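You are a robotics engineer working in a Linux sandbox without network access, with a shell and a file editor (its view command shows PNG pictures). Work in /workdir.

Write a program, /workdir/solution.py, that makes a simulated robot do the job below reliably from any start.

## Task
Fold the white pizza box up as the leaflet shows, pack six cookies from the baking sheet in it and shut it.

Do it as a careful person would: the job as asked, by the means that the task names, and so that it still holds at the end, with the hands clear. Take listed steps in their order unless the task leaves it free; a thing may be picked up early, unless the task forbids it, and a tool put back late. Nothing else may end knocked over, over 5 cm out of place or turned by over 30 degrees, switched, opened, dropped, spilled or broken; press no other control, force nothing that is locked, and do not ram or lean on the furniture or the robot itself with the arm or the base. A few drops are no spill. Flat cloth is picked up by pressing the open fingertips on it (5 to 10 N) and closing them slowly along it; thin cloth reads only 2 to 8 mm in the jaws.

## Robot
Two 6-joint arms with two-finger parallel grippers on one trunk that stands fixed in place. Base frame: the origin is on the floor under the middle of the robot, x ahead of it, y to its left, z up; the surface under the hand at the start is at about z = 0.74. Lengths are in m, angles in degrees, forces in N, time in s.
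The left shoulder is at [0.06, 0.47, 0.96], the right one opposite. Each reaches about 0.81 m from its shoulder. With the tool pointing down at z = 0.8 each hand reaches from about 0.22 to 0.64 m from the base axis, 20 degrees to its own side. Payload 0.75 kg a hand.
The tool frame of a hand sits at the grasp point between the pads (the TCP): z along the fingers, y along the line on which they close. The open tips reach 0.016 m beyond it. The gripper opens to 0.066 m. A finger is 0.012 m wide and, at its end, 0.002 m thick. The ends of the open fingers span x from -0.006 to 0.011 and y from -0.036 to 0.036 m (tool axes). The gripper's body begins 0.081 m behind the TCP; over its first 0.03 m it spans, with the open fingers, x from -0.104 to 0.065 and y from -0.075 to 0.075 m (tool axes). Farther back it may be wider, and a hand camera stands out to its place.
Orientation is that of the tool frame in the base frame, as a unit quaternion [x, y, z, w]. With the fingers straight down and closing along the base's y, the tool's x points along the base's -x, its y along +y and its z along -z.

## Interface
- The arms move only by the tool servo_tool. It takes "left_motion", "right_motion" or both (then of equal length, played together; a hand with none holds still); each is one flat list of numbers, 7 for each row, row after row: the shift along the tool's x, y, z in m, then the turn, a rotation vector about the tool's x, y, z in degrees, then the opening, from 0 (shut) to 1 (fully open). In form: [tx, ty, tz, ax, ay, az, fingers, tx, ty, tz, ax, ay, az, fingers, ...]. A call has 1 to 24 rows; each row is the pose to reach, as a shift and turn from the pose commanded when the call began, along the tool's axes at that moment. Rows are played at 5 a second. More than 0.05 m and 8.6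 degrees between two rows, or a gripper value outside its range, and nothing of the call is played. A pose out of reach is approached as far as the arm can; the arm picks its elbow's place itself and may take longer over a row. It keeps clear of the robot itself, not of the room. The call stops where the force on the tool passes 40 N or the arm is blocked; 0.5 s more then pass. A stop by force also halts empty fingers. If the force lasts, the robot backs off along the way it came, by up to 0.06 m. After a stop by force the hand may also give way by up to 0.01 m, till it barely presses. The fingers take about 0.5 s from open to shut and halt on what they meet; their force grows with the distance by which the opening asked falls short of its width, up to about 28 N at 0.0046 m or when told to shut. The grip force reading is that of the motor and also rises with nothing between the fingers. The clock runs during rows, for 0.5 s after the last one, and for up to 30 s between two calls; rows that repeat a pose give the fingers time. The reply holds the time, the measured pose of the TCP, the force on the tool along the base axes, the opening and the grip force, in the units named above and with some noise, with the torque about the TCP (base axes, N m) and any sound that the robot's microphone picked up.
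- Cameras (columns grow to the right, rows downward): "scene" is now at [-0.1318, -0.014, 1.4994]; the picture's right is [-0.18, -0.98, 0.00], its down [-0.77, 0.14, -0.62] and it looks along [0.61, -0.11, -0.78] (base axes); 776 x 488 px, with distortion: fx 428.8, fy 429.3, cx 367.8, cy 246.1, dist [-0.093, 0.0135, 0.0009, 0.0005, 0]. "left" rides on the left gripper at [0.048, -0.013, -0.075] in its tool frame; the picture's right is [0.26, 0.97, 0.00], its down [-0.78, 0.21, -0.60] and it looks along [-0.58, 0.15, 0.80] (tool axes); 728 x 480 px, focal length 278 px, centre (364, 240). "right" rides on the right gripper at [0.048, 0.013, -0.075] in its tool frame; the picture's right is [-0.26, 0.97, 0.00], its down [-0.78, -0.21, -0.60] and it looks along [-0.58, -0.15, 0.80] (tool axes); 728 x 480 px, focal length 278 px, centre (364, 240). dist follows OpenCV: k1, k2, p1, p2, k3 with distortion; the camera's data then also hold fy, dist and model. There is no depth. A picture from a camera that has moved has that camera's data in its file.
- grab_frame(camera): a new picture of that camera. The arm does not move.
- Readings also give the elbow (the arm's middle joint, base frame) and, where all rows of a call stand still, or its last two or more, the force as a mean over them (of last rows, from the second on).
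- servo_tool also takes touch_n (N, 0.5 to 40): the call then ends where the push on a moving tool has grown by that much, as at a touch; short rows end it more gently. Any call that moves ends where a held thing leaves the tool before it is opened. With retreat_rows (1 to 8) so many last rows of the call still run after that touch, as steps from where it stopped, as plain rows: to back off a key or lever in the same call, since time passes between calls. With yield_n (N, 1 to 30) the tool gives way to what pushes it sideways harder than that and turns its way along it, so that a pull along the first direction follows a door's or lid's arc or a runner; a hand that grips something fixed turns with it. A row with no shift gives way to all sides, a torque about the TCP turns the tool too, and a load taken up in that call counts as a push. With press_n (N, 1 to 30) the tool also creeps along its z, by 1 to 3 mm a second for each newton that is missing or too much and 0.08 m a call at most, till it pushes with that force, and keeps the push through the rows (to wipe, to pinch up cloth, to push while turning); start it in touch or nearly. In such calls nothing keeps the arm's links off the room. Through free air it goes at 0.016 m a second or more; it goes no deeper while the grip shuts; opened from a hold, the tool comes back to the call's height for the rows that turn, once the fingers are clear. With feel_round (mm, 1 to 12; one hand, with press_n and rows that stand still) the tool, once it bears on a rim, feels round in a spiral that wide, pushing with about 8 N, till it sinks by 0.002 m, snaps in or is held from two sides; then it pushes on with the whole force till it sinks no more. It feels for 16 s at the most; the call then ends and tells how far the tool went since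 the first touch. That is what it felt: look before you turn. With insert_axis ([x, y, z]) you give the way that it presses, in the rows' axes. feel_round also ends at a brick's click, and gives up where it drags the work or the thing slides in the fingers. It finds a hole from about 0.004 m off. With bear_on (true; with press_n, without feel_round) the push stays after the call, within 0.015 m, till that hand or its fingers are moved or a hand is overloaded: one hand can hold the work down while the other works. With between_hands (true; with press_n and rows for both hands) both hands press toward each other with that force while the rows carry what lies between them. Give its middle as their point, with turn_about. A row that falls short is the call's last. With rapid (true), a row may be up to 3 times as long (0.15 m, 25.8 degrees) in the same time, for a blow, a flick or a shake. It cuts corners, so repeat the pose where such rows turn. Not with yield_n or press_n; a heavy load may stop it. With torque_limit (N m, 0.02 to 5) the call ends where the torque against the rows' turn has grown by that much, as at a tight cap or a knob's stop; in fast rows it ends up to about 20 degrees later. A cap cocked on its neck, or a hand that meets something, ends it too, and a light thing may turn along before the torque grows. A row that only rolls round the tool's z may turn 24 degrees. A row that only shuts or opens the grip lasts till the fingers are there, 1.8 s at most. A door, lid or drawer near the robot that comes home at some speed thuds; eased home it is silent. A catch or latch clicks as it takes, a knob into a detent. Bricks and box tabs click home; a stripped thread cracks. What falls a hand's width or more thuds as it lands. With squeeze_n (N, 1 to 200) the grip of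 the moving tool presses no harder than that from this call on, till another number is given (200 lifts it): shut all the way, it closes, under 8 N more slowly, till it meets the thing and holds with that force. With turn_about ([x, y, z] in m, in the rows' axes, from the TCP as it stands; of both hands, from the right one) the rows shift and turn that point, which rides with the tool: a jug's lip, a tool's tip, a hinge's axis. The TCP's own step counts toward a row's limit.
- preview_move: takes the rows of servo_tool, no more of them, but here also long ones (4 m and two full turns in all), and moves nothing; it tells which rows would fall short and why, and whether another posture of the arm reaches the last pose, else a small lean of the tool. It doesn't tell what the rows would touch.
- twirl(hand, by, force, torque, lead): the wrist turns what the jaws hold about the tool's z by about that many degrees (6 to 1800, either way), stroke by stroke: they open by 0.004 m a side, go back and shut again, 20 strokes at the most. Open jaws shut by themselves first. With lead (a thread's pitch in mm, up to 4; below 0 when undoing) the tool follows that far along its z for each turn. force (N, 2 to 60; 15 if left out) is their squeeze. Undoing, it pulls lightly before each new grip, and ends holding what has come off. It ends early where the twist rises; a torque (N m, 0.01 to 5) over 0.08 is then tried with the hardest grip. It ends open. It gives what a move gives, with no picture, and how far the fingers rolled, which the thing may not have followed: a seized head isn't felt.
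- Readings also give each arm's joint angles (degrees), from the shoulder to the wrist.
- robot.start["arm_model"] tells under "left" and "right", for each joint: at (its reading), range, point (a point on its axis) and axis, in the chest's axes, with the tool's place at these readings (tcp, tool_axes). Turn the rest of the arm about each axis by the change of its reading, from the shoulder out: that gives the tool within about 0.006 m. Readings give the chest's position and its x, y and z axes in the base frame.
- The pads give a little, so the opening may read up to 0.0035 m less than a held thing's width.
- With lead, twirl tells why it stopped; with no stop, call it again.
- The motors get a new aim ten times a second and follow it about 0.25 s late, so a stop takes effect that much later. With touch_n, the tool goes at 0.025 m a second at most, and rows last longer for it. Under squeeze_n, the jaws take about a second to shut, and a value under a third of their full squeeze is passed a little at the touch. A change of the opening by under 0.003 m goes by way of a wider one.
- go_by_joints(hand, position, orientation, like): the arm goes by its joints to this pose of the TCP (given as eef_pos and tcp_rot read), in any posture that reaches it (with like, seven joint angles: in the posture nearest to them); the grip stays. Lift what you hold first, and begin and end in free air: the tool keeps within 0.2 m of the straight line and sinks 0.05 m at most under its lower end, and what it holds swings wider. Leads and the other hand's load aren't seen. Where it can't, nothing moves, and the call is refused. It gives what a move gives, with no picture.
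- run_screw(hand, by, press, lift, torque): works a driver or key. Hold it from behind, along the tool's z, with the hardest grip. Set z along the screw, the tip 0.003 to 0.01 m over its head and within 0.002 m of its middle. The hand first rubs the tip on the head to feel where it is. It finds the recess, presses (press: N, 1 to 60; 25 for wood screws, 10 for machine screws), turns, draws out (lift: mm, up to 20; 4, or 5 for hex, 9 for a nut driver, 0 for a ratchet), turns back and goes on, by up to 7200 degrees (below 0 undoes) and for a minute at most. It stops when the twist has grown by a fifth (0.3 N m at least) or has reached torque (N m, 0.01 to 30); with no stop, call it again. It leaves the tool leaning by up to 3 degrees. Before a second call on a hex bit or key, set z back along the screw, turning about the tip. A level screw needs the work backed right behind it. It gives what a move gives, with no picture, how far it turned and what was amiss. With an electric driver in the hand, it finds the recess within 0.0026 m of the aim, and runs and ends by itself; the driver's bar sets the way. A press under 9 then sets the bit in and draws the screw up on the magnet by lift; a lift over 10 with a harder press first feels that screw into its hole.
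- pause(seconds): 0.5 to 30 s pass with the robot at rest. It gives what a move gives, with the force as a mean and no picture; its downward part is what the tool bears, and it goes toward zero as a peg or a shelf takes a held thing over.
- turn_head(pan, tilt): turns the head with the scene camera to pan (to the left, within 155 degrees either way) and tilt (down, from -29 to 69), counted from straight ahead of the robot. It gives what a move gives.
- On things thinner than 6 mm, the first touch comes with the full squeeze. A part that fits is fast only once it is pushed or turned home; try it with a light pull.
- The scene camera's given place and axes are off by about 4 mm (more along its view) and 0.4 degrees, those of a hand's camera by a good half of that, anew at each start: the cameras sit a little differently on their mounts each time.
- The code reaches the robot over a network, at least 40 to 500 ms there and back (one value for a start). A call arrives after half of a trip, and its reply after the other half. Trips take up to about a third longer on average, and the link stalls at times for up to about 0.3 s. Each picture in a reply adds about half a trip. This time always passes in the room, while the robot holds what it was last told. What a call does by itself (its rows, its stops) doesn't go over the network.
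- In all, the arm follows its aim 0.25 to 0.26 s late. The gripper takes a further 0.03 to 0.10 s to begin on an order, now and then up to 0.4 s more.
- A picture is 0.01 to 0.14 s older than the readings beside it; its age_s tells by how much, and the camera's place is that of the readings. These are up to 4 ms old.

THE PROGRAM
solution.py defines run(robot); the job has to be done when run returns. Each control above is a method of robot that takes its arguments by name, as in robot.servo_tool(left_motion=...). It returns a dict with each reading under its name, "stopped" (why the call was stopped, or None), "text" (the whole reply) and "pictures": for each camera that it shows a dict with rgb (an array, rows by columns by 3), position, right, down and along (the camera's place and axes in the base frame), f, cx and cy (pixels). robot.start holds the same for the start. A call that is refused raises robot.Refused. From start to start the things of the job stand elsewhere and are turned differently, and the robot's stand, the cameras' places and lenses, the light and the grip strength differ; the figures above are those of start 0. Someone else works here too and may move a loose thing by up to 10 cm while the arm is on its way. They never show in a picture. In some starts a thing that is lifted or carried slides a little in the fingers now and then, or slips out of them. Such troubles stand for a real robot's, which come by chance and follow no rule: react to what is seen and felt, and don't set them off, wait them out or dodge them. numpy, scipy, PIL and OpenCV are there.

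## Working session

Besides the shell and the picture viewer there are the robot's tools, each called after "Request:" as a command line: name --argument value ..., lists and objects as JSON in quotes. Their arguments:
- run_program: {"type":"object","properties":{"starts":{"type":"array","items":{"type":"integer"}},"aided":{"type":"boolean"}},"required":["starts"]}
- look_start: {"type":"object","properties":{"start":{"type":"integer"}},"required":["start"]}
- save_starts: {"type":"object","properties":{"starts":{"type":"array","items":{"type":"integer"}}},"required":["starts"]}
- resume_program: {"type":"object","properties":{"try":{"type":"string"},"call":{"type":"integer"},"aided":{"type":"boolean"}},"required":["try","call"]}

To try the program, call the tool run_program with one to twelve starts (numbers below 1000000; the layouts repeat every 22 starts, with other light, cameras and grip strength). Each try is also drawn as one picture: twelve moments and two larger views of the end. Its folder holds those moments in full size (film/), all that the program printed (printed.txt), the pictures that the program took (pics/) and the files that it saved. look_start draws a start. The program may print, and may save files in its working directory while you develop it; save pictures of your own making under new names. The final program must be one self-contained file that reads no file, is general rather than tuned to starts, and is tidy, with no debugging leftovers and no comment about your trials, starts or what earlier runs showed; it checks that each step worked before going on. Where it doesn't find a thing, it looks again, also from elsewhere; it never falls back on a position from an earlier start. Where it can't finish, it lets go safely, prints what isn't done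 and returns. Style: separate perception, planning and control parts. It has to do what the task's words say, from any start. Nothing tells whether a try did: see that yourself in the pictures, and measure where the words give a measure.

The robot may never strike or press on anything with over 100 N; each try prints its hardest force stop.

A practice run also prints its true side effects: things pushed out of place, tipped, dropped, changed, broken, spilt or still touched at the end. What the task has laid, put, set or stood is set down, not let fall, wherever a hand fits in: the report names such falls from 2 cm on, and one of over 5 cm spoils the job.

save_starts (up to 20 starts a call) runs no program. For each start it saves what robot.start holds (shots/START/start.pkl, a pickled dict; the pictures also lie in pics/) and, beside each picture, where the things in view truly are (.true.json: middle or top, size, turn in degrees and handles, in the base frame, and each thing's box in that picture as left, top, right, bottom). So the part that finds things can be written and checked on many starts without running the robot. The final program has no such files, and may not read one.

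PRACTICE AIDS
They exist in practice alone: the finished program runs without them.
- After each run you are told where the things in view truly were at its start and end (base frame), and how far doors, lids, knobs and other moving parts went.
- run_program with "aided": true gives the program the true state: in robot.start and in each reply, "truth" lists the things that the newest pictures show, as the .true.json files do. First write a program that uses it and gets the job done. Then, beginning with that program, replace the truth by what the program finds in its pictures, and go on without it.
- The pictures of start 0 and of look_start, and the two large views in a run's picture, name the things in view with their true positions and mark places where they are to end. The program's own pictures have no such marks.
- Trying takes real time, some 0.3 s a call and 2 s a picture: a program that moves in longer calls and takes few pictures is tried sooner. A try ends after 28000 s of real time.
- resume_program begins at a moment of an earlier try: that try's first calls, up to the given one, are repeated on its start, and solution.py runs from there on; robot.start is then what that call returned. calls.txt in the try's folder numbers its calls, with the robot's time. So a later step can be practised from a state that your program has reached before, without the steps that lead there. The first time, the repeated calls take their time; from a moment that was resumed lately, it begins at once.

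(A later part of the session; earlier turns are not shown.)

```bash
cd /workdir && ls && wc -l *.py
```

```text
__pycache__
dev.py
dev2.py
dev3.py
lay.py
lib.py
log.txt
mon.py
pics
rect.py
runs
shots
skills.py
solution.py
start0
t1.py
t2.py
t3.py
t4.py
t5.py
t6.py
t7.py
t8.py
v
vis.py
  182 dev.py
  120 dev2.py
   83 dev3.py
   17 lay.py
  185 lib.py
    9 mon.py
   19 rect.py
  139 skills.py
   16 solution.py
   12 t1.py
   32 t2.py
   33 t3.py
   13 t4.py
   22 t5.py
    7 t6.py
   38 t7.py
    8 t8.py
   60 vis.py
  995 total
```

```bash
cd /workdir && cat lib.py
```

```text
import numpy as np, json, pickle, glob, cv2, vis
from scipy.spatial.transform import Rotation as Rot
from scipy.optimize import least_squares
np.set_printoptions(precision=4,suppress=True,linewidth=200)
A=np.array;UP=A([0,0,1.]);TABLE=.74;OPEN=.066;TIP=A([.003,0,.016]);DOWN=np.diag([-1,1,-1.])
LOG=open('log.txt','a')
def log(*a): print(*a,file=LOG,flush=True)
def f1(v,n=1): return '['+' '.join(f'{x:.{n}f}' for x in v)+']'
def sin(a): return np.sin(np.radians(a))
def cos(a): return np.cos(np.radians(a))
def unit(v): return A(v,float)/np.linalg.norm(v)
def rot(ax,d):
    if isinstance(ax,str): ax=np.eye(3)['xyz'.index(ax)]
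    return cv2.Rodrigues(unit(ax)*np.radians(d))[0]
def turn(v): return cv2.Rodrigues(np.radians(A(v,float)))[0]
def rv(R): return Rot.from_matrix(R).as_rotvec(degrees=True)
def frame(z,y):
    z=unit(z);y=unit(y-z*(A(y)@z));return np.c_[np.cross(y,z),y,z]
class Unreachable(Exception): pass
class Link:
    def __init__(s,robot): s.robot=robot;s.r={};s.seen={};s.now={};s.n=0;s.note(robot.start)
    def note(s,r):
        s.r={**s.r,**r};s.now={}
        for t in r.get('truth',[]) or []:
            k=t['name'].replace('white pizza box','').strip();k=''.join(w[0] for w in k.split()) if 'pizza' in t['name'] else k
            s.seen[k or 'b']=s.now[k or 'b']=t
        return r
    def call(s,name,**k):
        s.n+=1;r=s.note(getattr(s.robot,name)(**k))
        if 'click' in r['text'] or 'thud' in r['text'] or 'sound' in r['text']: log('SOUND',[l for l in r['text'].split('\n') if 'click' in l or 'thud' in l or 'sound' in l])
        return r
    def pic(s,c,name=None):
        p=s.call('grab_frame',camera=c)['pictures'][c]
        if name is None: name=f'p{s.n:03d}{c[0]}'
        cv2.imwrite(name+'.png',p['rgb'][...,::-1]);json.dump({'r':{k:v for k,v in s.r.items() if k not in('pictures','text','arm_model')},**{k:(v.tolist() if hasattr(v,'tolist') else v) for k,v in p.items() if k!='rgb'}},open(name+'.json','w'))
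        return p
    def state(s):
        b=s.now.get('b');o=f"box{f1(A(b['centre'])*1e3,0)} {b['yaw']:.0f}"+(f" t{b['tilt']}" if b['tilt'] else '') if b else ''
        return o+''.join(f" {k}={t['now']:.0f}" for k,t in s.now.items() if k in PAN and abs(t['now'])>1.5)
class Kin:
    def __init__(s,start,h):
        m=start['arm_model'][h];k=[0,1,3,4,5,6]
        s.at=A(m['at'])[k];s.rng=A(m['range'])[k];s.pt=A(m['point'])[k]+start['chest position'];s.ax=A(m['axis'])[k]
        s.ax/=np.linalg.norm(s.ax,axis=1)[:,None];s.R=Rot.from_matrix(A(m['tool_axes']).T).as_matrix();s.p=A(m['tcp'])+start['chest position']+s.R@TIP
    def fk(s,q):
        R=np.eye(3);t=np.zeros(3);P=np.empty((6,3));X=np.empty((6,3));Q=Rot.from_rotvec(s.ax*np.radians(q-s.at)[:,None]).as_matrix()
        for i in range(6):
            P[i]=R@s.pt[i]+t;X[i]=R@s.ax[i];R=R@Q[i];t=P[i]-R@s.pt[i]
        p=R@s.p+t;return p,R@s.R,np.c_[np.cross(X,p-P),X].T,P
    def ik(s,p,R,q):
        q=A(q,float)
        for _ in range(30):
            a,Q,J,_=s.fk(q);e=np.r_[p-a,Rot.from_matrix(R@Q.T).as_rotvec()]
            if np.abs(e).max()<2e-5: break
            dq=np.degrees(np.linalg.solve(J.T@J+1e-5*np.eye(6),J.T@e));q=np.clip(q+dq*min(1,25/np.abs(dq).max()),s.rng[:,0],s.rng[:,1])
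        return q,np.abs(e).max()
    def solve(s,p,R,roll=None):
        w=p-R[:,2]*.216-s.pt[0];az=np.degrees(np.arctan2(w[1],w[0]));out=[]
        q=s.at.copy();w0=s.pt[4]-s.pt[0];q[0]+=(az-np.degrees(np.arctan2(w0[1],w0[0])))*s.ax[0][2]
        q[5]=0;Q=s.fk(q)[1];Q=Rot.align_vectors([R[:,2]],[Q[:,2]])[0].as_matrix()@Q;r=rv(Q.T@R)[2]
        out=[]
        for r in(r,r-360*np.sign(r))[:1+(abs(r)>130)]:
            q[5]=np.clip(r,-170,170);out.append(s.ik(p,R,q))
        return min(out,key=lambda x:x[1])
class Arm:
    GIVE=A([.9,.2,.2,.8,.37,3.])
    def __init__(a,d,h):
        a.d=d;a.h=h;a.K=Kin(d.robot.start,h);a.x=np.zeros(12);a.loc=np.zeros(6);a.obs=[];a.s=np.zeros(6);a.g=min(OPEN,a.width());a.F=0;a.side=0;a.rebase();a.last=a.want()
    def width(a): return a.d.r[a.h+'_gripper_width']
    def force(a): return A(a.d.r[a.h+'_force'])
    def moment(a): return A(a.d.r[a.h+'_moment'])
    def pose(a):
        R=Rot.from_quat(a.d.r[a.h+'_tcp_rot']).as_matrix();return a.d.r[a.h+'_eef_pos']+R@TIP,R
    def read(a): return a.K.ik(*a.pose(),A(a.d.r[a.h+'_joint angles'])[[0,1,3,4,5,6]])[0]
    def off(a): return a.x[:6]+a.loc
    def true(a): return a.K.fk(a.read()+a.off())[:2]
    def want(a): return a.K.fk(a.qd+a.off())[:2]
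    def rebase(a): a.qd=a.read();a.cmd=a.command(a.qd,a.s)
    def command(a,q,s,F=0,arm=0):
        p,R,J,P=a.K.fk(q);X=J[3:].T;g=np.zeros(6)
        for pt,j,m in((P[2],2,.6),(P[4],4,1),(p-R[:,2]*.116,6,1.06)): g[:j]-=m*np.cross(X[:j],pt-P[:j])[:,2]
        e=A([0,1.04,.7,3.2,2.56,0])*g-s*(A([.1,.11,.23,.14,.22,.16])+A([0,.62,.18,0,0,0])*np.abs(g))
        f=F*UP if np.isscalar(F) else F
        return a.K.fk(q-e-a.GIVE*(J.T@np.r_[f,np.cross(R[:,1]*arm,f)]))[:2]
    def plan(a,wps,step,ang):
        """wps: (p,R[,opening[,press[,lever]]])"""
        p,R=a.want();v=A([a.g,a.F,a.side]);q=a.qd;s=a.s;seq=[]
        for w in wps:
            p1,R1=A(w[0],float),w[1];v1=A([v[i] if len(w)<=i+2 or w[i+2] is None else w[i+2] for i in range(3)])
            r=rv(R.T@R1);n=int(max(np.linalg.norm(p1-p)/step,np.linalg.norm(r)/ang))+1
            for i in range(1,n+1):
                qn,e=a.K.ik(p+(p1-p)*i/n,R@turn(r*i/n),q+a.off());qn=qn-a.off();g,F,arm=v1 if i==n else v+(v1-v)*i/n
                if e>2e-3: raise Unreachable(f'{a.h} {e:.3f} {f1(qn)} {f1(p1,3)}')
                s=np.clip(s+(qn-q)/.15,-1,1);q=qn
                if F>3: s[1]=1
                seq.append((*a.command(q,s,F,arm),g,q,s,F,arm))
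            p,R,v=p1,R1,v1
        return seq
    def path(a,wps,step=.03,ang=7,hold=1,free=None,**k):
        raw=a.plan(wps,step,ang);seq=[];p,R=a.cmd
        for x in raw:
            r=rv(R.T@x[1]);n=int(max(np.linalg.norm(x[0]-p)/.046,np.linalg.norm(r)/8.3))+1
            seq+=[(p+(x[0]-p)*i/n,R@turn(r*i/n),*x[2:]) for i in range(1,n+1)];p,R=x[:2]
        g=a.g
        for i,x in enumerate(seq):
            rest=[y[2] for y in seq[i:]];final=all(abs(y-rest[-1])<.0032 for y in rest)
            want=rest[-1] if final else x[2]
            if abs(want-g)>=.0032: g=want
            seq[i]=(*x[:2],g,*x[3:])
        seq+=[seq[-1]]*hold
        while seq:
            part,seq=seq[:24],seq[24:];p0,R0=a.cmd;p0=p0-R0@TIP
            rows=[float(x) for p,R,g,*_ in part for x in(*(R0.T@(p-R@TIP-p0)),*rv(R0.T@R),min(1,max(0,g/OPEN)))]
            r=a.d.call('servo_tool',**{a.h+'_motion':rows},**k)
            a.cmd=part[-1][:2];a.g,a.qd,a.s,a.F,a.side=part[-1][2:];a.last=a.want()
            if 'short' in r['text']: 
                log('SHORT',[l for l in r['text'].split('\n') if 'short' in l][0][:200]);a.cmd=a.pose();a.qd=a.read();a.F=0;raise Unreachable('short')
            if r['stopped']:
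                log('STOP',r['stopped'][:150]);a.cmd=a.pose();a.qd=a.read();a.F=0;return False
        if (a.F==0 if free is None else free): a.rebase()
        return True
    def go(a,*w,fix=0,**k):
        ok=a.path([w],**k)
        for i in range(fix):
            if ok and np.linalg.norm(a.true()[0]-w[0])>.0012: ok=a.path([w],**k)
        return ok
    def route(a,p,R,g=None,z=.83):
        p0,R0=a.want();up=A([*p0[:2],max(p0[2],z)]);top=A([*p[:2],max(p[2],z)])
        q0,_=a.K.ik(up,R0,a.qd+a.off());q1,e=a.K.solve(top,R);n=int(np.abs(q1-q0).max()/25)+1;wps=[(up,R0)] if up[2]>p0[2]+.002 else []
        for u in np.arange(1,n+1)/n:
            c,Q=a.K.fk(q0+(q1-q0)*u)[:2];c[2]=max(c[2],up[2]+(top[2]-up[2])*u);wps.append((c,Q,g))
        return wps+[(p,R,g)]
    def travel(a,p,R,g=None,z=.83,**k): return a.path(a.route(p,R,g,z),step=.04,ang=8,**k)
    def rep(a,tag='',B=np.eye(3)):
        p,R=a.true();w,W=a.last
        log(a.d.n,tag,a.h[0],'e',f1(B.T@(p-w)*1e3),f1(B.T@rv(R@W.T)),'F',f1(B.T@a.force(),0),f"w {a.width()*1e3:.1f} {a.d.r[a.h+'_grip_force']:.0f}",a.d.state())
    def cam(a,q,c,x):
        t,T=a.K.fk(q)[:2];t1,T1=a.K.fk(q+x[:6])[:2];Rd=T1@T.T
        return t1+Rd@(c.p-t+T@x[6:9]*1e-3),Rd@c.R@turn(x[9:12])
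    def calib(a,b):
        c=vis.Cam(a.d.pic(a.h));q=a.read();b.sync();o,B=b.o-[0,0,.0015],b.B
        c2=vis.Cam(c.c);c2.p,c2.R=a.cam(q,c,a.x)
        p,R,n,m=vis.fit_flat(c2,o,B,**({} if len(a.obs)<2 else dict(ranges=(12,8,5,3,3))))
        if n<45 or m>0.35: log('calib bad',n,m);return
        a.obs.append((q,c.p,c.R,o+B@p,B@R))
        class C: pass
        def res(x,obs):
            out=[]
            for q,C.p,C.R,p,R in obs:
                pc,Rc=a.cam(q,C,x);v=C.R.T@(a.K.fk(q)[0]-C.p);out+=[*(p+R@v-pc-Rc@v)*1e3,*rv(R@Rc.T)*3]
            return out
        a.x=least_squares(lambda x:np.r_[res(x,a.obs),x[:6]/4,x[6:9]/1.5,x[9:]/.2],a.x).x
        log('calib',a.h,n,round(m,2),f1(a.x))
PAN={'rs':('b',(96.5,0),0,48.1),'ls':('b',(-96.5,0),180,48.1),
'rfe':('rs',(120.8,-98),-90,60.8),'lfe':('ls',(-120.8,-98),-90,60.8),'rbe':('rs',(120.8,98),90,57.6),'lbe':('ls',(-120.8,98),90,57.6),
'fw':('b',(0,-101.5),-90,48.2),'wt':('fw',(0,-149.7),-90,6.9),'iw':('wt',(0,-156.6),-90,47),
'bw':('b',(0,101.5),90,48.5),'l':('bw',(0,150),90,192.5),'rlw':('l',(92,260),0,40),'llw':('l',(-92,260),180,40),'lf':('l',(0,342.5),90,40.9)}
class Box:
    def __init__(b,d): b.d=d;b.ang={k:0. for k in PAN};b.sync()
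    def sync(b):
        d=b.d;P=[];Q=[];W=[]
        for k,t in d.seen.items():
            if k in PAN and 'now' in t: b.ang[k]=t['now']
        if 'b' in d.now: P.append([0,0]);Q.append(d.now['b']['centre'][:2])
        o0,B0=getattr(b,'o',None),getattr(b,'B',None);b.o=np.zeros(3);b.B=np.eye(3)
        for k,u in d.now.items():
            if k in PAN and k not in('rlw','llw'): P.append(b.hinge(k)[0][:2]);Q.append(u['pivot'][:2])
        t=d.seen['b'];yaw=t['yaw'] if 'b' in d.now or B0 is None else rv(B0)[2]
        if not P: b.o,b.B=o0,B0;return b
        P=A(P);Q=A(Q);f=lambda x:np.r_[((P@rot('z',x[2])[:2,:2].T+x[:2]-Q)*1e3).ravel(),(x[2]-yaw)*(1 if 'b' in d.now else .1)]
        x=least_squares(f,[*t['centre'][:2],yaw]).x;b.o=A([x[0],x[1],TABLE+.0015]);b.B=rot('z',x[2]);return b
    def panel(b,k,ang=None):
        if k=='b': return b.o,b.B
        o,H=b.hinge(k,ang);par,p,a,L=PAN[k];R=H@rot('y',-{**b.ang,**(ang or {})}[k])@rot('z',-a)
        return o-R@A([*p,0])*1e-3,R
    def hinge(b,k,ang=None):
        par,p,a,L=PAN[k];o,R=b.panel(par,ang);return o+R@A([*p,0])*1e-3,R@rot('z',a)
    def W(b,x,y,z): return b.o+b.B@A([x,y,z])*1e-3
def save(d,b,*arms):
    pickle.dump((d.seen,d.n,{k:v for k,v in b.__dict__.items() if k!='d'},[{k:v for k,v in a.__dict__.items() if k!='d'} for a in arms]),open(f'state{d.n}.pkl','wb'));log('saved',d.n)
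def load(robot,run,n):
    seen,n,B,As=pickle.load(open(glob.glob(f'/workdir/runs/{run}*/state{n}.pkl')[0],'rb'))
    d=Link.__new__(Link);d.robot=robot;d.seen=seen;d.n=n;d.r={};d.note(robot.start);d.call('pause',seconds=0.5);out=[]
    for C,x in[(Box,B)]+[(Arm,x) for x in As]: a=C.__new__(C);a.__dict__.update(x);a.d=d;out.append(a)
    return d,*out
```

```bash
cd /workdir && cat skills.py solution.py
```

```text
from lib import *
def peak_for(rest): return rest/.6+14
def strain(a,poses):
    q,e=a.K.solve(*poses[0][:2]);c=0
    for w in poses:
        q,e=a.K.ik(w[0],w[1],q)
        c=max(c,e*1e5+max(0,abs(q[5])-140)+max(0,q[3]-118)*0+max(0,q[4]-120)*5+max(0,32-q[2])*3+abs(q[5])*.02)
    return c
def best(a,fn,options,tag=''):
    out=[(strain(a,fn(o))+i*.7,i,o) for i,o in enumerate(options)];c,i,o=min(out)
    if c-i*.7>12: log('STRAIN',tag,round(c),o)
    return o
def lean(a,p,t,R):
    u=unit([*(p-a.K.pt[0])[:2],0]);return rot(np.cross(u,UP),t)@R
def park(a):
    s=1 if a.h=='left' else -1;p=A([.27,s*.40,.95]);a.travel(p,rot('z',-s*45)@DOWN,z=.9,hold=0)
class Flap:
    N=21
    def __init__(f,a,b,k,ys=(0,.02,-.02,.04,-.04,.06,-.06),cap=42):
        f.a=a;f.b=b;f.k=k;f.L=PAN[k][3]*1e-3+.0035*(k=='iw');f.d=.016;f.z=0;f.t0=-2.6;f.cap=cap;f.locate()
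        def fn(o): f.y,f.s=o;return[f.P(0,.066,.03),f.P(0,.066),f.P(20,.06),f.P(36,.05)]
        f.y,f.s=best(a,fn,[(y,s) for y in ys for s in(1,-1)],k)
        def ok(t):
            q,e=a.K.solve(*f.P(t,.05));return e<1e-4 and q[4]<123 and q[2]>30
        while f.cap>20 and not(ok(f.cap) and ok(f.cap/2)): f.cap-=2
    def locate(f):
        b=f.b;f.o,f.H=b.hinge(f.k);f.ph=b.ang[f.k]
        if f.k=='iw': f.o,f.H=b.hinge('wt');f.o=f.o+f.H[:,0]*.0035;f.ph+=b.ang['wt']
    def sync(f): f.a.d.pic(f.a.h);f.b.sync();f.locate()
    def P(f,t,w,z=0,dx=0):
        R=f.H@rot('y',-t)@frame([0,0,-1],[f.s,0,0]);return f.o+f.H@A([-f.d-dx,f.y,f.z+z+.0015+.002*max(0,sin(t))])+R[:,1]*f.s*(w/2+.001),R
    def W(f,t,w,g=None,N=None,dx=0,z=0): return(*f.P(t,w,z,dx),w if g is None else g,f.N if N is None else N,-f.s*(w/2+.002))
    def pt(f,ph,r): return f.d+r*cos(ph)+.0015*sin(ph),-.0015+r*sin(ph)-.0015*cos(ph)
    def gap(f,ph,t):
        X,Z=f.pt(ph,np.linspace(0,f.L,193));s=-X*sin(t)+Z*cos(t);u=X*cos(t)+Z*sin(t)-np.maximum(0,s-.012)*.12
        return(u[s>=0].max() if(s>=0).any() else u[-1])-.002
    def roll(f,ph,s):
        X,Z=f.pt(ph,f.L);t=np.degrees(np.arctan2(Z,X)-np.arcsin(min(1,s/np.hypot(X,Z))))
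        if ph>90+t: X,Z=f.pt(ph,f.L-s);t=np.degrees(np.arctan2(Z,X))
        return t
    def share(f):
        a=f.a;R=a.true()[1];F=a.force();M=a.moment()-np.cross(R@TIP,F);return .5+f.s*(M@np.cross(R[:,1],UP))/max(F[2],5)/.068
    def rep(f,tag): f.a.rep(tag,f.H)
    def settle(f):
        p,R=f.a.true();w=f.a.width();t=np.degrees(np.arcsin(R[2,1]*f.s));f.z=np.clip((p-R[:,1]*f.s*(w/2+.001))[2]-f.o[2]-.0015,-.003,.003)
    def track(f,ph0,t0,top):
        X,Z=f.pt(ph0,f.L);s=0 if ph0<2 else max(0,Z*cos(t0)-X*sin(t0));out=[]
        for ph in np.arange(ph0,top,.5):
            X,Z=f.pt(ph,f.L);t=np.degrees(np.arctan2(Z,X)-np.arcsin(min(1,s/np.hypot(X,Z))))
            if t>f.cap or ph-t>88: break
            out.append((max(t,t0)+1e-4*len(out),f.gap(ph,t),ph))
        return A(out).T
    def seat(f,flat):
        a=f.a;t=f.t0+(0 if flat else .3 if f.ph<8 else 1);f.z=0;a.go(*f.P(t,OPEN,.005),OPEN,fix=1);ok=a.go(*f.W(t,OPEN),hold=1);shs=[f.share()]
        for i in range(4*flat):
            if .55<shs[-1]<.93 or not ok: break
            t+=np.clip((shs[-1]-.75)*.7,-.4,.3);ok=a.go(*f.W(t,OPEN),hold=1);shs.append(f.share());f.t0=t
        if ok: f.settle();f.z-=.001*(shs[-1]>.7)
        f.msg=f'{f.k} {f.ph:.0f} d{f.d*1e3:.0f} z{f.z*1e3:.1f} t{t:.1f} sh{f1(shs,1)} F{a.force()[2]:.0f}';return t if ok else None
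    def stroke(f,dwell):
        a=f.a;ph0=f.ph;flat=ph0<3;f.d=0;X,Z=f.pt(ph0,f.L);f.d=min(.018 if flat else .026,.063+max(0,Z-.012)*.12-X);t0=f.seat(flat)
        if t0 is None: return
        dx=.002;T,Wd,Ph=f.track(ph0,t0,22 if flat else 140);end=T[-1] if flat else f.cap;last=Ph[-1]-T[-1]>45;g=0 if last else Wd[-1]-.014
        if not a.path([f.W(t0,Wd[0],g,dx=dx)],squeeze_n=20 if flat else 11 if ph0<7 else 8,hold=3): return
        seen=a.width();Wd=Wd+np.clip(seen-Wd[0],-.004,.004)
        ts=np.r_[t0+.3*np.arange(1,7),np.arange(t0+2.6,end-.5,1.2),end] if flat else np.r_[t0+1,np.arange(t0+3,end-1,3.5),end]
        way=lambda ts,dx:[f.W(t,np.interp(t,T,Wd),g,dx=dx) for t in ts]
        ok=a.path(way(ts,dx),hold=6 if last else 1);w=a.width();f.a.d.pic(a.h);f.rep(f.msg+f' w{seen*1e3:.0f} top {Ph[-1]:.0f} w{Wd[-1]*1e3:.0f}')
        if not ok: return
        if dwell and last: a.d.call('pause',seconds=dwell)
        if last and(w<Wd[-1]-.008 or w<.025): return f.unroll()
        a.path(way(np.linspace(end,t0+3,int(end/6)+2)[1:],0)+[f.W(t0+2,OPEN)],hold=1)
    def unroll(f):
        a=f.a;p,R=a.true();t=np.degrees(np.arcsin(R[2,1]*f.s));h=p-R[:,2]*-max(0,p[2]-f.o[2])/-R[2,2];a.rebase();a.F=0
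        Q=[f.H@rot('y',u)@f.H.T for u in np.linspace(0,t,6)[1:]];w=[(h+q@(p-h)+UP*.003,q@R) for q in Q]
        a.path(w+[(*w[-1],OPEN)],hold=1)
    def fold(f,rest,dwell=0):
        a=f.a;a.travel(*f.P(0,OPEN,.02),OPEN);f.sync();bad=0
        while f.ph<rest and bad<4:
            ph=f.ph;f.stroke(dwell);p,R=a.want();a.path([(p+UP*.004,R,None,0),(p+UP*.006,R,OPEN),f.P(0,OPEN,.012)],hold=0);f.sync();bad+=f.ph<ph+2
        a.go(*f.P(0,OPEN,.065),hold=0);f.sync();f.rep('rest')
        if f.ph<rest-8: raise Unreachable('not folded')
def pinch(a,p,R,depth=.018,g=.04,S=200):
    a.travel(p-R[:,2]*.015,R,g);a.go(p+R[:,2]*depth,R,g,fix=1);a.go(p+R[:,2]*depth,R,0,squeeze_n=S,hold=3);a.rep('pinch')
def unpinch(a,back=.035,g=.045):
    p,R=a.want();a.path([(p,R,g),(p,R,g),(p-R[:,2]*back,R,g)],hold=0)
def carry(a,b,k,o,yaw):
    def grip(o_,B_,y,s):
        h,H=b.hinge(k);D=B_@b.B.T;h=o_+D@(h-b.o);H=D@H;return h+H@A([.024*cos(b.ang[k]),y,.048]),H@frame([0,0,-1],[s,0,0])
    B1=rot('z',yaw);y,s=best(a,lambda x:[grip(b.o,b.B,*x),grip(o,B1,*x)],[(y,s) for y in(0,.03,-.03,.06,-.06) for s in(1,-1)],'carry')
    p,R=grip(b.o,b.B,y,s);pinch(a,p,R,.025,.055);p1,R1=grip(o,B1,y,s);a.go(p1+R1[:,2]*.025+UP*.001,R1,step=.012,ang=3);unpinch(a,.04,.06);a.d.pic(a.h);b.sync();a.rep('carried')
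def pin(a,b,x,y,yaw,N=15,t0=0):
    p=b.W(x,y,1.5);fn=lambda o:[(p+UP*z,lean(a,p,o[0],b.B@rot('z',o[1])@DOWN)) for z in(.08,0)]
    R=fn(best(a,fn,[(t,w) for t in range(t0,46,5) for w in yaw],'pin'))[0][1];a.travel(p+UP*.008,R,0);a.go(p+UP*.001,R,0,N,0,hold=1);a.rep('pin')
def unpin(a):
    p,R=a.want();a.path([(p+UP*.003,R,0,0),(p+UP*.08,R)],hold=0)
def ear(a,b,k,peak=160,r=.038):
    side=PAN[k][0]
    def fn(o):
        t,yaw=o;out=[];h,H=b.hinge(k,{side:min(90,b.ang[side])});R=lean(a,h,t,b.B@rot('z',yaw)@DOWN)
        for e in np.linspace(b.ang[k]-14,peak,10):
            E=H@rot('y',-e);n=E[:,2];up=-R[:,2]*.02;clear=.0015+max(abs(n@R[:,1])*.011+abs(n@R[:,0])*.0065+n@up,abs(n@R[:,1])*.002+abs(n@R[:,0])*.0055)
            p=h+E[:,0]*r-n*clear;p[2]=TABLE+.027;out.append((p,R,0))
        return out
    o=best(a,fn,[(t,yaw) for t in range(0,36,5) for yaw in((0,180) if k[1]=='b' else(180,0))],k);w=fn(o)
    a.travel(w[0][0]+UP*.035,w[0][1],0);a.path(w,step=.012,hold=2);a.d.pic(a.h);a.rep(f'ear {o}')
    a.path(w[-2:3:-1]+[(w[4][0]+UP*.045,w[4][1])],hold=0);a.d.pic(a.h);b.sync();a.rep('ear rest')
def D(a): return A([-cos(a),sin(a)])
def chain(ph,ps,r): return(48.2*D(ph)+6.9*D(ph+ps/2)+r*D(ph+ps)+1.5*D(ph+ps-90))*1e-3
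def fpose(b,uz,tilt,w,x,s):
    o,H=b.hinge('fw');R=H@rot('y',tilt)@frame([0,0,-1],[s,0,0]);return o+H@A([-uz[0],x,uz[1]])+R[:,1]*s*(w/2+.001),R
def raise_front(l,b):
    th0=b.ang['fw']+b.ang['wt']+b.ang['iw'];ph0=b.ang['fw']
    def fn(o):
        th1,x,s=o;return[(*fpose(b,chain(ph,th-ph,27)-.0015*D(th-90),90-th,-.002,x,s),0) for ph,th in zip(np.linspace(ph0,93,10),np.linspace(max(th0,52),th1,10))]
    o=best(l,fn,[(th,x,s) for th in(110,100,90,80,70) for x in(0,.03,-.03) for s in(1,-1)],'raise');w=fn(o);p,R,_=w[0]
    pinch(l,p-R[:,2]*.02,R,.02,.03,12);l.path(w,hold=3);l.d.pic(l.h);l.rep(f'raised {o}')
    p,R,_=w[-3];l.path(w[-2:-4:-1]+[(p,R,.05),(p,R,.05),(p-R[:,2]*.04,R)],hold=0);l.d.pic(l.h);b.sync();l.rep('front rest')
def roll_front(l,b):
    ph0=b.ang['fw'];ps0=b.ang['wt']+b.ang['iw']
    def fn(o):
        t1,x,s=o;out=[];c=chain(ph0,ps0,28);out.append((*fpose(b,c+[-.025,.004],35,.044,x,s),.044))
        for ph,ps,r,t in[(ph0,ps0,28,35),((ph0+74)/2,(ps0+55)/2,28,33),(74,55,28,30),(83,73,29,27),(89,90,30,24),(90,105,30,21),(90,120,30,18),(90,135,30,14),(90,150,30,10),(90,165,30,6),(90,180,30,0)]:
            c=chain(ph,ps,r);t=max(t,t1);w=.044 if ps<=90 else(c[0]+.0015)/cos(t)-.002;out.append((*fpose(b,c,t,w,x,s),w))
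        return out
    o=best(l,fn,[(t,x,s) for t in(0,4,8,12) for x in(0,.025,-.025,.05,-.05) for s in(1,-1)],'roll');w=fn(o)
    l.travel(*w[0],z=.87)
    for i,j in((1,4),(4,6),(6,8),(8,10),(10,12)):
        l.path(w[i:j],step=.008,ang=4,hold=1,squeeze_n=200);l.d.pic(l.h);l.rep(f'roll {o}')
    l.go(*w[-1][:2],0,hold=4);l.d.pic(l.h);l.rep('shut');unpinch(l,.06,.04);l.d.pic(l.h);b.sync();l.rep('front done')
def begin(robot):
    d=Link(robot);b=Box(d);a=Arm(d,'right');l=Arm(d,'left');a.calib(b)
    for x,y,yaw,t in[(20,-60,0,0),(-50,20,70,20),(40,60,-60,0)]:
        a.travel(b.W(x,y,110),rot('z',yaw)@rot('x',t)@DOWN);a.calib(b)
    park(a)
    for x,y,yaw,t0 in[(30,-190,-90,0),(0,-120,-40,25),(50,-150,-140,10)]:
        p=b.W(x,y,120);fn=lambda t:[(p,lean(l,p,t,rot('z',yaw)@DOWN))];l.travel(*fn(best(l,fn,range(t0,50,5)))[0]);l.calib(b)
    park(l)
    return d,b,a,l
import sys; sys.path.insert(0,'/workdir')
from skills import *
def run(robot):
    d,b,a,l=begin(robot)
    Flap(a,b,'ls').fold(64)
    carry(a,b,'ls',A([.395,b.o[1],b.o[2]]),180)
    Flap(a,b,'rs').fold(64)
    carry(a,b,'rs',A([.36,b.o[1],b.o[2]]),180)
    a.travel(b.W(0,200,100),b.B@rot('z',180)@DOWN,0)
    pin(l,b,30,-128,(180,0),t0=10);d.pic('right');b.sync()
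    ear(a,b,'lbe');ear(a,b,'rbe');unpin(l);park(a)
    Flap(l,b,'iw',ys=(0,.02,-.02)).fold(45)
    l.travel(b.W(0,-230,130),lean(l,b.o,15,b.B@rot('z',180)@DOWN),0)
    pin(a,b,0,75,(180,0),t0=10);d.pic('left');b.sync()
    ear(l,b,'lfe');ear(l,b,'rfe');save(d,b,a,l);d.pic('scene')
    raise_front(l,b);roll_front(l,b);unpin(a);d.pic('scene');save(d,b,a,l)
```

```bash
cd /workdir && cat vis.py mon.py rect.py lay.py; ls runs | tail -20; ls runs/039_start4 | head -50; cat runs/039_start4/log.txt | grep -v calib | sed -E 's/ e \[[^]]*\] \[[^]]*\]//' | cut -c1-170
```

```text
import numpy as np, cv2, json
from scipy.spatial.transform import Rotation as Rot
from scipy.ndimage import map_coordinates
A=np.array
HALF=A([(0,-203.6),(36,-203.6),(38,-206.6),(68,-206.6),(70,-203.6),(90.8,-203.6),(93.3,-156.6),(99,-156.6),(99,-158.8),(132.6,-158.8),(142.6,-140),(142.6,-98),(144.6,-98),(144.6,100),(142.6,100),(142.6,137),(132.6,155.6),(100,155.6),(93.5,157.5),(103,161.6),(113.5,171),(123.5,184.5),(132,202),(132,323),(92.7,337),(92.5,342.5),(88,345.5),(75.8,383.4),(0,383.4)])*1e-3
def outline(half=None):
    H=HALF if half is None else half
    return np.r_[H[1:-1],H[-2:0:-1]*[-1,1]]
SLOTS=[A([(34.5,-96.7),(34.5,-92.5),(71,-92.5),(71,-96.7)])*1e-3,A([(-71,-96.7),(-71,-92.5),(-34.5,-92.5),(-34.5,-96.7)])*1e-3]
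def samples(step=0.006):
    P=[];T=[];I=[];k=0
    for poly in [outline()]+SLOTS:
        for a,b in zip(poly,np.roll(poly,-1,0)):
            L=np.linalg.norm(b-a);k+=1
            if L<0.008: continue
            n=max(1,int(L/step))
            for t in (np.arange(n)+.5)/n: P.append([*(a+(b-a)*t),0.003]);T.append([*((b-a)/L),0]);I.append(k-1)
    return A(P),A(T),A(I)
class Cam:
    def __init__(s,c):
        s.c=c;s.R=Rot.from_matrix(A([c['right'],c['down'],c['along']]).T).as_matrix();s.p=A(c['position'],float);s.rgb=c['rgb']
    @staticmethod
    def load(f):
        c=json.load(open(f+'.json'));c['rgb']=cv2.imread(f+'.png')[...,::-1].copy();return Cam(c)
    def px(s,q):
        c=s.c;z=np.maximum(q[...,2],1e-3);x,y=q[...,0]/z,q[...,1]/z
        if 'dist' in c:
            k1,k2,p1,p2,k3=c['dist'];r2=np.minimum(x*x+y*y,3);k=1+k1*r2+k2*r2*r2+k3*r2**3
            x,y=x*k+2*p1*x*y+p2*(r2+2*x*x),y*k+p1*(r2+2*y*y)+2*p2*x*y
        return np.stack([c['f']*x+c['cx']-.5,c.get('fy',c['f'])*y+c['cy']-.5],-1)
def fit_flat(cam,o,B,ranges=(40,30,20,12,8,5,3,3),dbg=None):
    """returns camera (p,R) in box frame"""
    P,T,I=samples();N=np.c_[T[:,1],-T[:,0],T[:,2]]
    R=B.T@cam.R;p=B.T@(cam.p-o)
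    blue=cv2.GaussianBlur(cam.rgb[...,2].astype(np.float32),(0,0),0.7);lum=cam.rgb.max(2).astype(np.float32)
    dark=cv2.morphologyEx((lum<55).astype(np.uint8),cv2.MORPH_OPEN,np.ones((7,7)));dark=cv2.dilate(dark,np.ones((7,7))).astype(np.float32)
    H,W=blue.shape;p0=p.copy()
    for rg in ranges:
        f=lambda X,p=p,R=R:cam.px((X-p)@R)
        u=f(P);t=f(P+T*1e-3)-u;t/=np.linalg.norm(t,axis=1)[:,None]+1e-9;n=np.c_[t[:,1],-t[:,0]];n*=np.sign(((f(P+N*1e-3)-u)*n).sum(1))[:,None]
        s=np.arange(-rg-1,rg+1.01,0.5);L=u[:,None]+s[None,:,None]*n[:,None]
        pr=map_coordinates(blue,[L[...,1],L[...,0]],order=1,mode='nearest');dk=map_coordinates(dark,[L[...,1],L[...,0]],order=0,cval=1)
        g=(pr[:,:-4]-pr[:,4:])*(dk[:,2:-2]<.5);sc=g*np.exp(-.5*(s[2:-2]/rg)**2);k=np.clip(sc.argmax(1),1,g.shape[1]-2);i=np.arange(len(k))
        a,b,c=g[i,k-1],g[i,k],g[i,k+1];d=s[2:-2][k]+0.5*np.clip(.5*(a-c)/np.minimum(a-2*b+c,-1e-6),-.5,.5)
        ok=(b>15)&(dk[:,len(s)//2]<.5)&(((P-p)@R)[:,2]>0.03)&(a>0)&(c>0)
        tgt=u+d[:,None]*n
        for it in range(4):
            def res(x): return ((cam.px((P[ok]-p-x[:3])@(Rot.from_rotvec(x[3:]).as_matrix()@R))-tgt[ok])*n[ok]).sum(1)
            r=res(np.zeros(6));J=A([(res(e*1e-5)-r)/1e-5 for e in np.eye(6)]).T
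            sg=max(0.5,rg/6);w=1/(1+(r/sg)**2)/sg**2;Pw=np.diag([1/.004**2]*3+[0]*3)
            x=-np.linalg.solve(J.T@(J*w[:,None])+Pw+1e-6*np.eye(6),J.T@(w*r)+Pw@np.r_[p-p0,0,0,0])
            p=p+x[:3];R=Rot.from_rotvec(x[3:]).as_matrix()@R
    if dbg is not None: dbg.update(I=I[ok],r=r,P=P[ok],scale=np.linalg.norm(((cam.px((P+N*1e-3-p)@R)-cam.px((P-p)@R))*n).sum(1)[:,None],axis=1)[ok])
    return p,R,int((np.abs(r)<1).sum()),float(np.median(np.abs(r)))
def ortho(cam,p,R,s=2000,yr=(-0.22,0.40),xr=(-0.155,0.155)):
    Y,X=np.meshgrid(np.arange(yr[0],yr[1],1/s),np.arange(xr[0],xr[1],1/s))
    uv=cam.px((np.stack([X,Y,0*X+.003],-1)-p)@R).astype(np.float32)
    im=cv2.remap(cam.rgb[...,::-1].copy(),uv[...,0],uv[...,1],cv2.INTER_CUBIC)
    for poly in [outline()]+SLOTS: cv2.polylines(im,[np.round((poly[:,::-1]-[yr[0],xr[0]])*s*8).astype(np.int32)],True,(0,0,255),1,cv2.LINE_AA,3)
    return im
import sys,cv2,numpy as np,glob
run=sorted(glob.glob('/workdir/runs/*'+(sys.argv[1] if sys.argv[1]!='-' else '')+'*'))[-1]
cols=int(sys.argv[2]);sc=float(sys.argv[3]);ims=[]
for n in sys.argv[4:]:
    for f in sorted(glob.glob(f'{run}/{n}.png')):
        im=cv2.resize(cv2.imread(f),(int(728*sc),int(480*sc)),interpolation=cv2.INTER_AREA)
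        cv2.putText(im,f.split('/')[-1][:-4],(4,16),0,0.55,(0,255,255),2);ims.append(im)
ims+=[ims[0]*0]*(-len(ims)%cols)
cv2.imwrite('/workdir/v/a.png',np.vstack([np.hstack(ims[i:i+cols]) for i in range(0,len(ims),cols)]))
import cv2,json,numpy as np,sys
def cam(f):
    c=json.load(open(f+'.json')); c['img']=cv2.imread(f+'.png'); return c
def proj(c,P):
    R=np.array([c['right'],c['down'],c['along']]); q=(P-np.array(c['position']))@R.T
    x,y=q[...,0]/q[...,2],q[...,1]/q[...,2]
    if 'dist' in c:
        k1,k2,p1,p2,k3=c['dist'];r2=x*x+y*y;s=1+k1*r2+k2*r2*r2+k3*r2**3
        x,y=x*s+2*p1*x*y+p2*(r2+2*x*x),y*s+p1*(r2+2*y*y)+2*p2*x*y
    return np.stack([c['f']*x+c['cx'],c.get('fy',c['f'])*y+c['cy']],-1)
def rect(c,ctr,yaw,s=2000,z=0.743,yr=(-0.23,0.41),xr=(-0.17,0.17)):
    a=np.radians(yaw);ex=np.array([np.cos(a),np.sin(a),0]);ey=np.array([-np.sin(a),np.cos(a),0])
    Y,X=np.meshgrid(np.arange(yr[0],yr[1],1/s),np.arange(xr[0],xr[1],1/s))
    P=np.array([ctr[0],ctr[1],z])+X[...,None]*ex+Y[...,None]*ey
    uv=proj(c,P).astype(np.float32)
    return cv2.remap(c['img'],uv[...,0],uv[...,1],cv2.INTER_CUBIC)
if __name__=='__main__':
    ims=[rect(cam('runs/003_start0/pics/'+f),(0.443,-0.223),-161.2) for f in ['014_scene','000_right']]
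    cv2.imwrite('v/a.png',np.vstack(ims))
import json,numpy as np
parts={}
for i in range(22):
    d={};ck=[]
    for c in ['scene','left','right']:
        for t in json.load(open(f'shots/{i}/pics/000_{c}.true.json'))['things']:
            d[t['name']]=t
            if t['name']=='cookie' and t['centre'] not in ck: ck.append(t['centre'])
    b=d['white pizza box'];s=d.get('baking sheet')
    yaw=np.radians(b['yaw']);R=np.array([[np.cos(yaw),-np.sin(yaw),0],[np.sin(yaw),np.cos(yaw),0],[0,0,1]])
    lf=d.get('box leaflet')
    print(i,b['centre'][:2],round((b['yaw']%360)-180),s and (s['centre'][:2],s['yaw']),len(ck),np.round(np.mean(ck,0)[:2],3), lf and (lf['centre'],lf.get('size'),lf.get('yaw')))
    for k,t in d.items():
        if 'pivot' in t and 'pizza' in k:
            parts.setdefault(k,[]).append(np.r_[R.T@(np.array(t['centre'])-b['centre']),R.T@(np.array(t['pivot'])-b['centre']),R.T@np.array(t['axis']),t['shut_open']])
np.set_printoptions(precision=4,suppress=True,linewidth=200)
for k,v in parts.items(): print(k,len(v),np.mean(v,0))
026_start6
026_start9
027_start6
027_start7
028_start6
029_start19
029_start6
030_start19
030_start4
031_start17
031_start4
032_start4
033_start4
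034_start4
035_start4
036_start4
037_start4
038_start4
039_start17
039_start4
calls.txt
film
film.png
log.txt
p001r.json
p001r.png
p003r.json
p003r.png
p005r.json
p005r.png
p007r.json
p007r.png
p010l.json
p010l.png
p012l.json
p012l.png
p014l.json
p014l.png
p017r.json
p017r.png
p027r.json
p027r.png
p030r.json
p030r.png
p036r.json
p036r.png
p038r.json
p038r.png
p044r.json
p044r.png
p047r.json
p047r.png
p053r.json
p053r.png
p056r.json
p056r.png
p058r.json
p058r.png
p065r.json
p065r.png
p067r.json
p067r.png
p074r.json
p074r.png
p077r.json
p077r.png
p083r.json
p083r.png
p086r.json
p086r.png
27 ls 0 d15 z-1.8 t-2.6 sh[0.4 1.1 0.5 0.9 0.7] F26 w61 top 22 w60 r F [5 5 26] w 59.6 15 box[383 -119 741] 178 ls=21
STOP stopped in row 15 (right hand): the force on the tool passed its limit at 40 N (the readings are from after the stop); the commanded pose is now the m
36 ls 4 d15 z-0.9 t-2.3 sh[0.4] F24 w61 top 61 w55 r F [-1 -1 -0] w 43.1 0 box[377 -120 741] 179 ls=22
44 ls 22 d18 z-1.0 t-1.6 sh[0.1] F25 w61 top 82 w48 r F [3 3 18] w 44.2 6 box[375 -120 741] 179 ls=83
53 ls 33 d23 z-1.1 t-1.6 sh[-0.1] F32 w54 top 104 w32 r F [2 2 18] w 13.4 6 box[369 -121 741] 179 ls=134
58 rest r F [6 4 -2] w 66.0 0 box[338 -131 741] -179 ls=70
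62 pinch r F [2 2 8] w 2.2 28 box[346 -128 741] 180 ls=89
65 carried r F [1 0 -3] w 59.8 0 box[402 -129 742] 180 ls=72
74 rs 0 d15 z0.1 t-2.4 sh[1.0 0.6] F25 w60 top 22 w59 r F [6 8 24] w 58.9 14 box[400 -128 741] 180 rs=21 ls=71
83 rs 7 d15 z0.1 t-2.1 sh[-0.0] F27 w61 top 64 w54 r F [5 7 25] w 53.6 5 box[400 -128 741] 180 rs=62 ls=71
92 rs 22 d18 z0.1 t-1.4 sh[0.1] F27 w61 top 82 w49 r F [2 3 20] w 44.8 5 box[401 -127 741] 180 rs=86 ls=71
STOP stopped in row 9 (right hand): the force on the tool passed its limit at 40 N (the readings are from after the stop); the commanded pose is now the me
101 rs 35 d24 z-0.1 t-1.4 sh[0.0] F34 w53 top 110 w29 r F [6 2 16] w 6.6 5 box[405 -127 741] 179 rs=133 ls=71
106 rest r F [-0 -0 -2] w 65.7 0 box[422 -130 741] 177 rs=71 ls=71
109 pinch r F [0 -1 1] w 1.8 28 box[418 -131 742] 177 rs=89 ls=71
112 carried r F [1 0 -3] w 60.0 0 box[355 -129 741] 180 rs=72 ls=71
115 pin l F [-4 5 25] w 0.0 22 box[355 -129 741] 180 rs=71
119 ear (0, 180) r F [-4 -4 2] w 0.0 21 box[355 -129 741] 180 lbe=165 ls=64
121 ear rest r F [0 -0 -3] w 0.0 22 box[355 -129 741] 180 lbe=87 ls=64
STOP stopped in row 21 (right hand): the force on the tool passed its limit at 40 N (the readings are from after the stop); the commanded pose is now the m
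124 ear (0, 180) r F [-0 0 2] w 0.0 1 box[381 -118 742] -172 rbe=8 rs=98
126 ear rest r F [2 1 -4] w 0.0 0 box[389 -114 741] -169 rbe=8 rs=72
STRAIN iw 5676 (0.02, 1)
STOP stopped in row 1 (left hand): the force on the tool passed its limit at 40 N (the readings are from after the stop); the commanded pose is now the mea
143 iw 2 d12 z1.5 t-2.6 sh[1.1 0.8] F26 w57 top 22 w56 l F [16 5 29] w 56.1 16 box[388 -113 741] -169 iw=12 wt=11 rs=71 ls=64
152 iw 2 d12 z1.3 t-2.6 sh[0.9] F28 w59 top 22 w58 l F [14 5 27] w 57.7 15 box[388 -113 741] -169 iw=12 wt=12 rs=71 ls=64
164 iw 2 d12 z2.1 t-2.9 sh[0.4 0.5 1.0 0.6] F31 w58 top 22 w57 l F [15 6 27] w 56.6 16 box[388 -111 741] -169 iw=13 wt=12 rs=71 ls=64
169 rest l F [-0 0 -3] w 66.0 0 box[388 -113 742] -169 rs=71 ls=64
```

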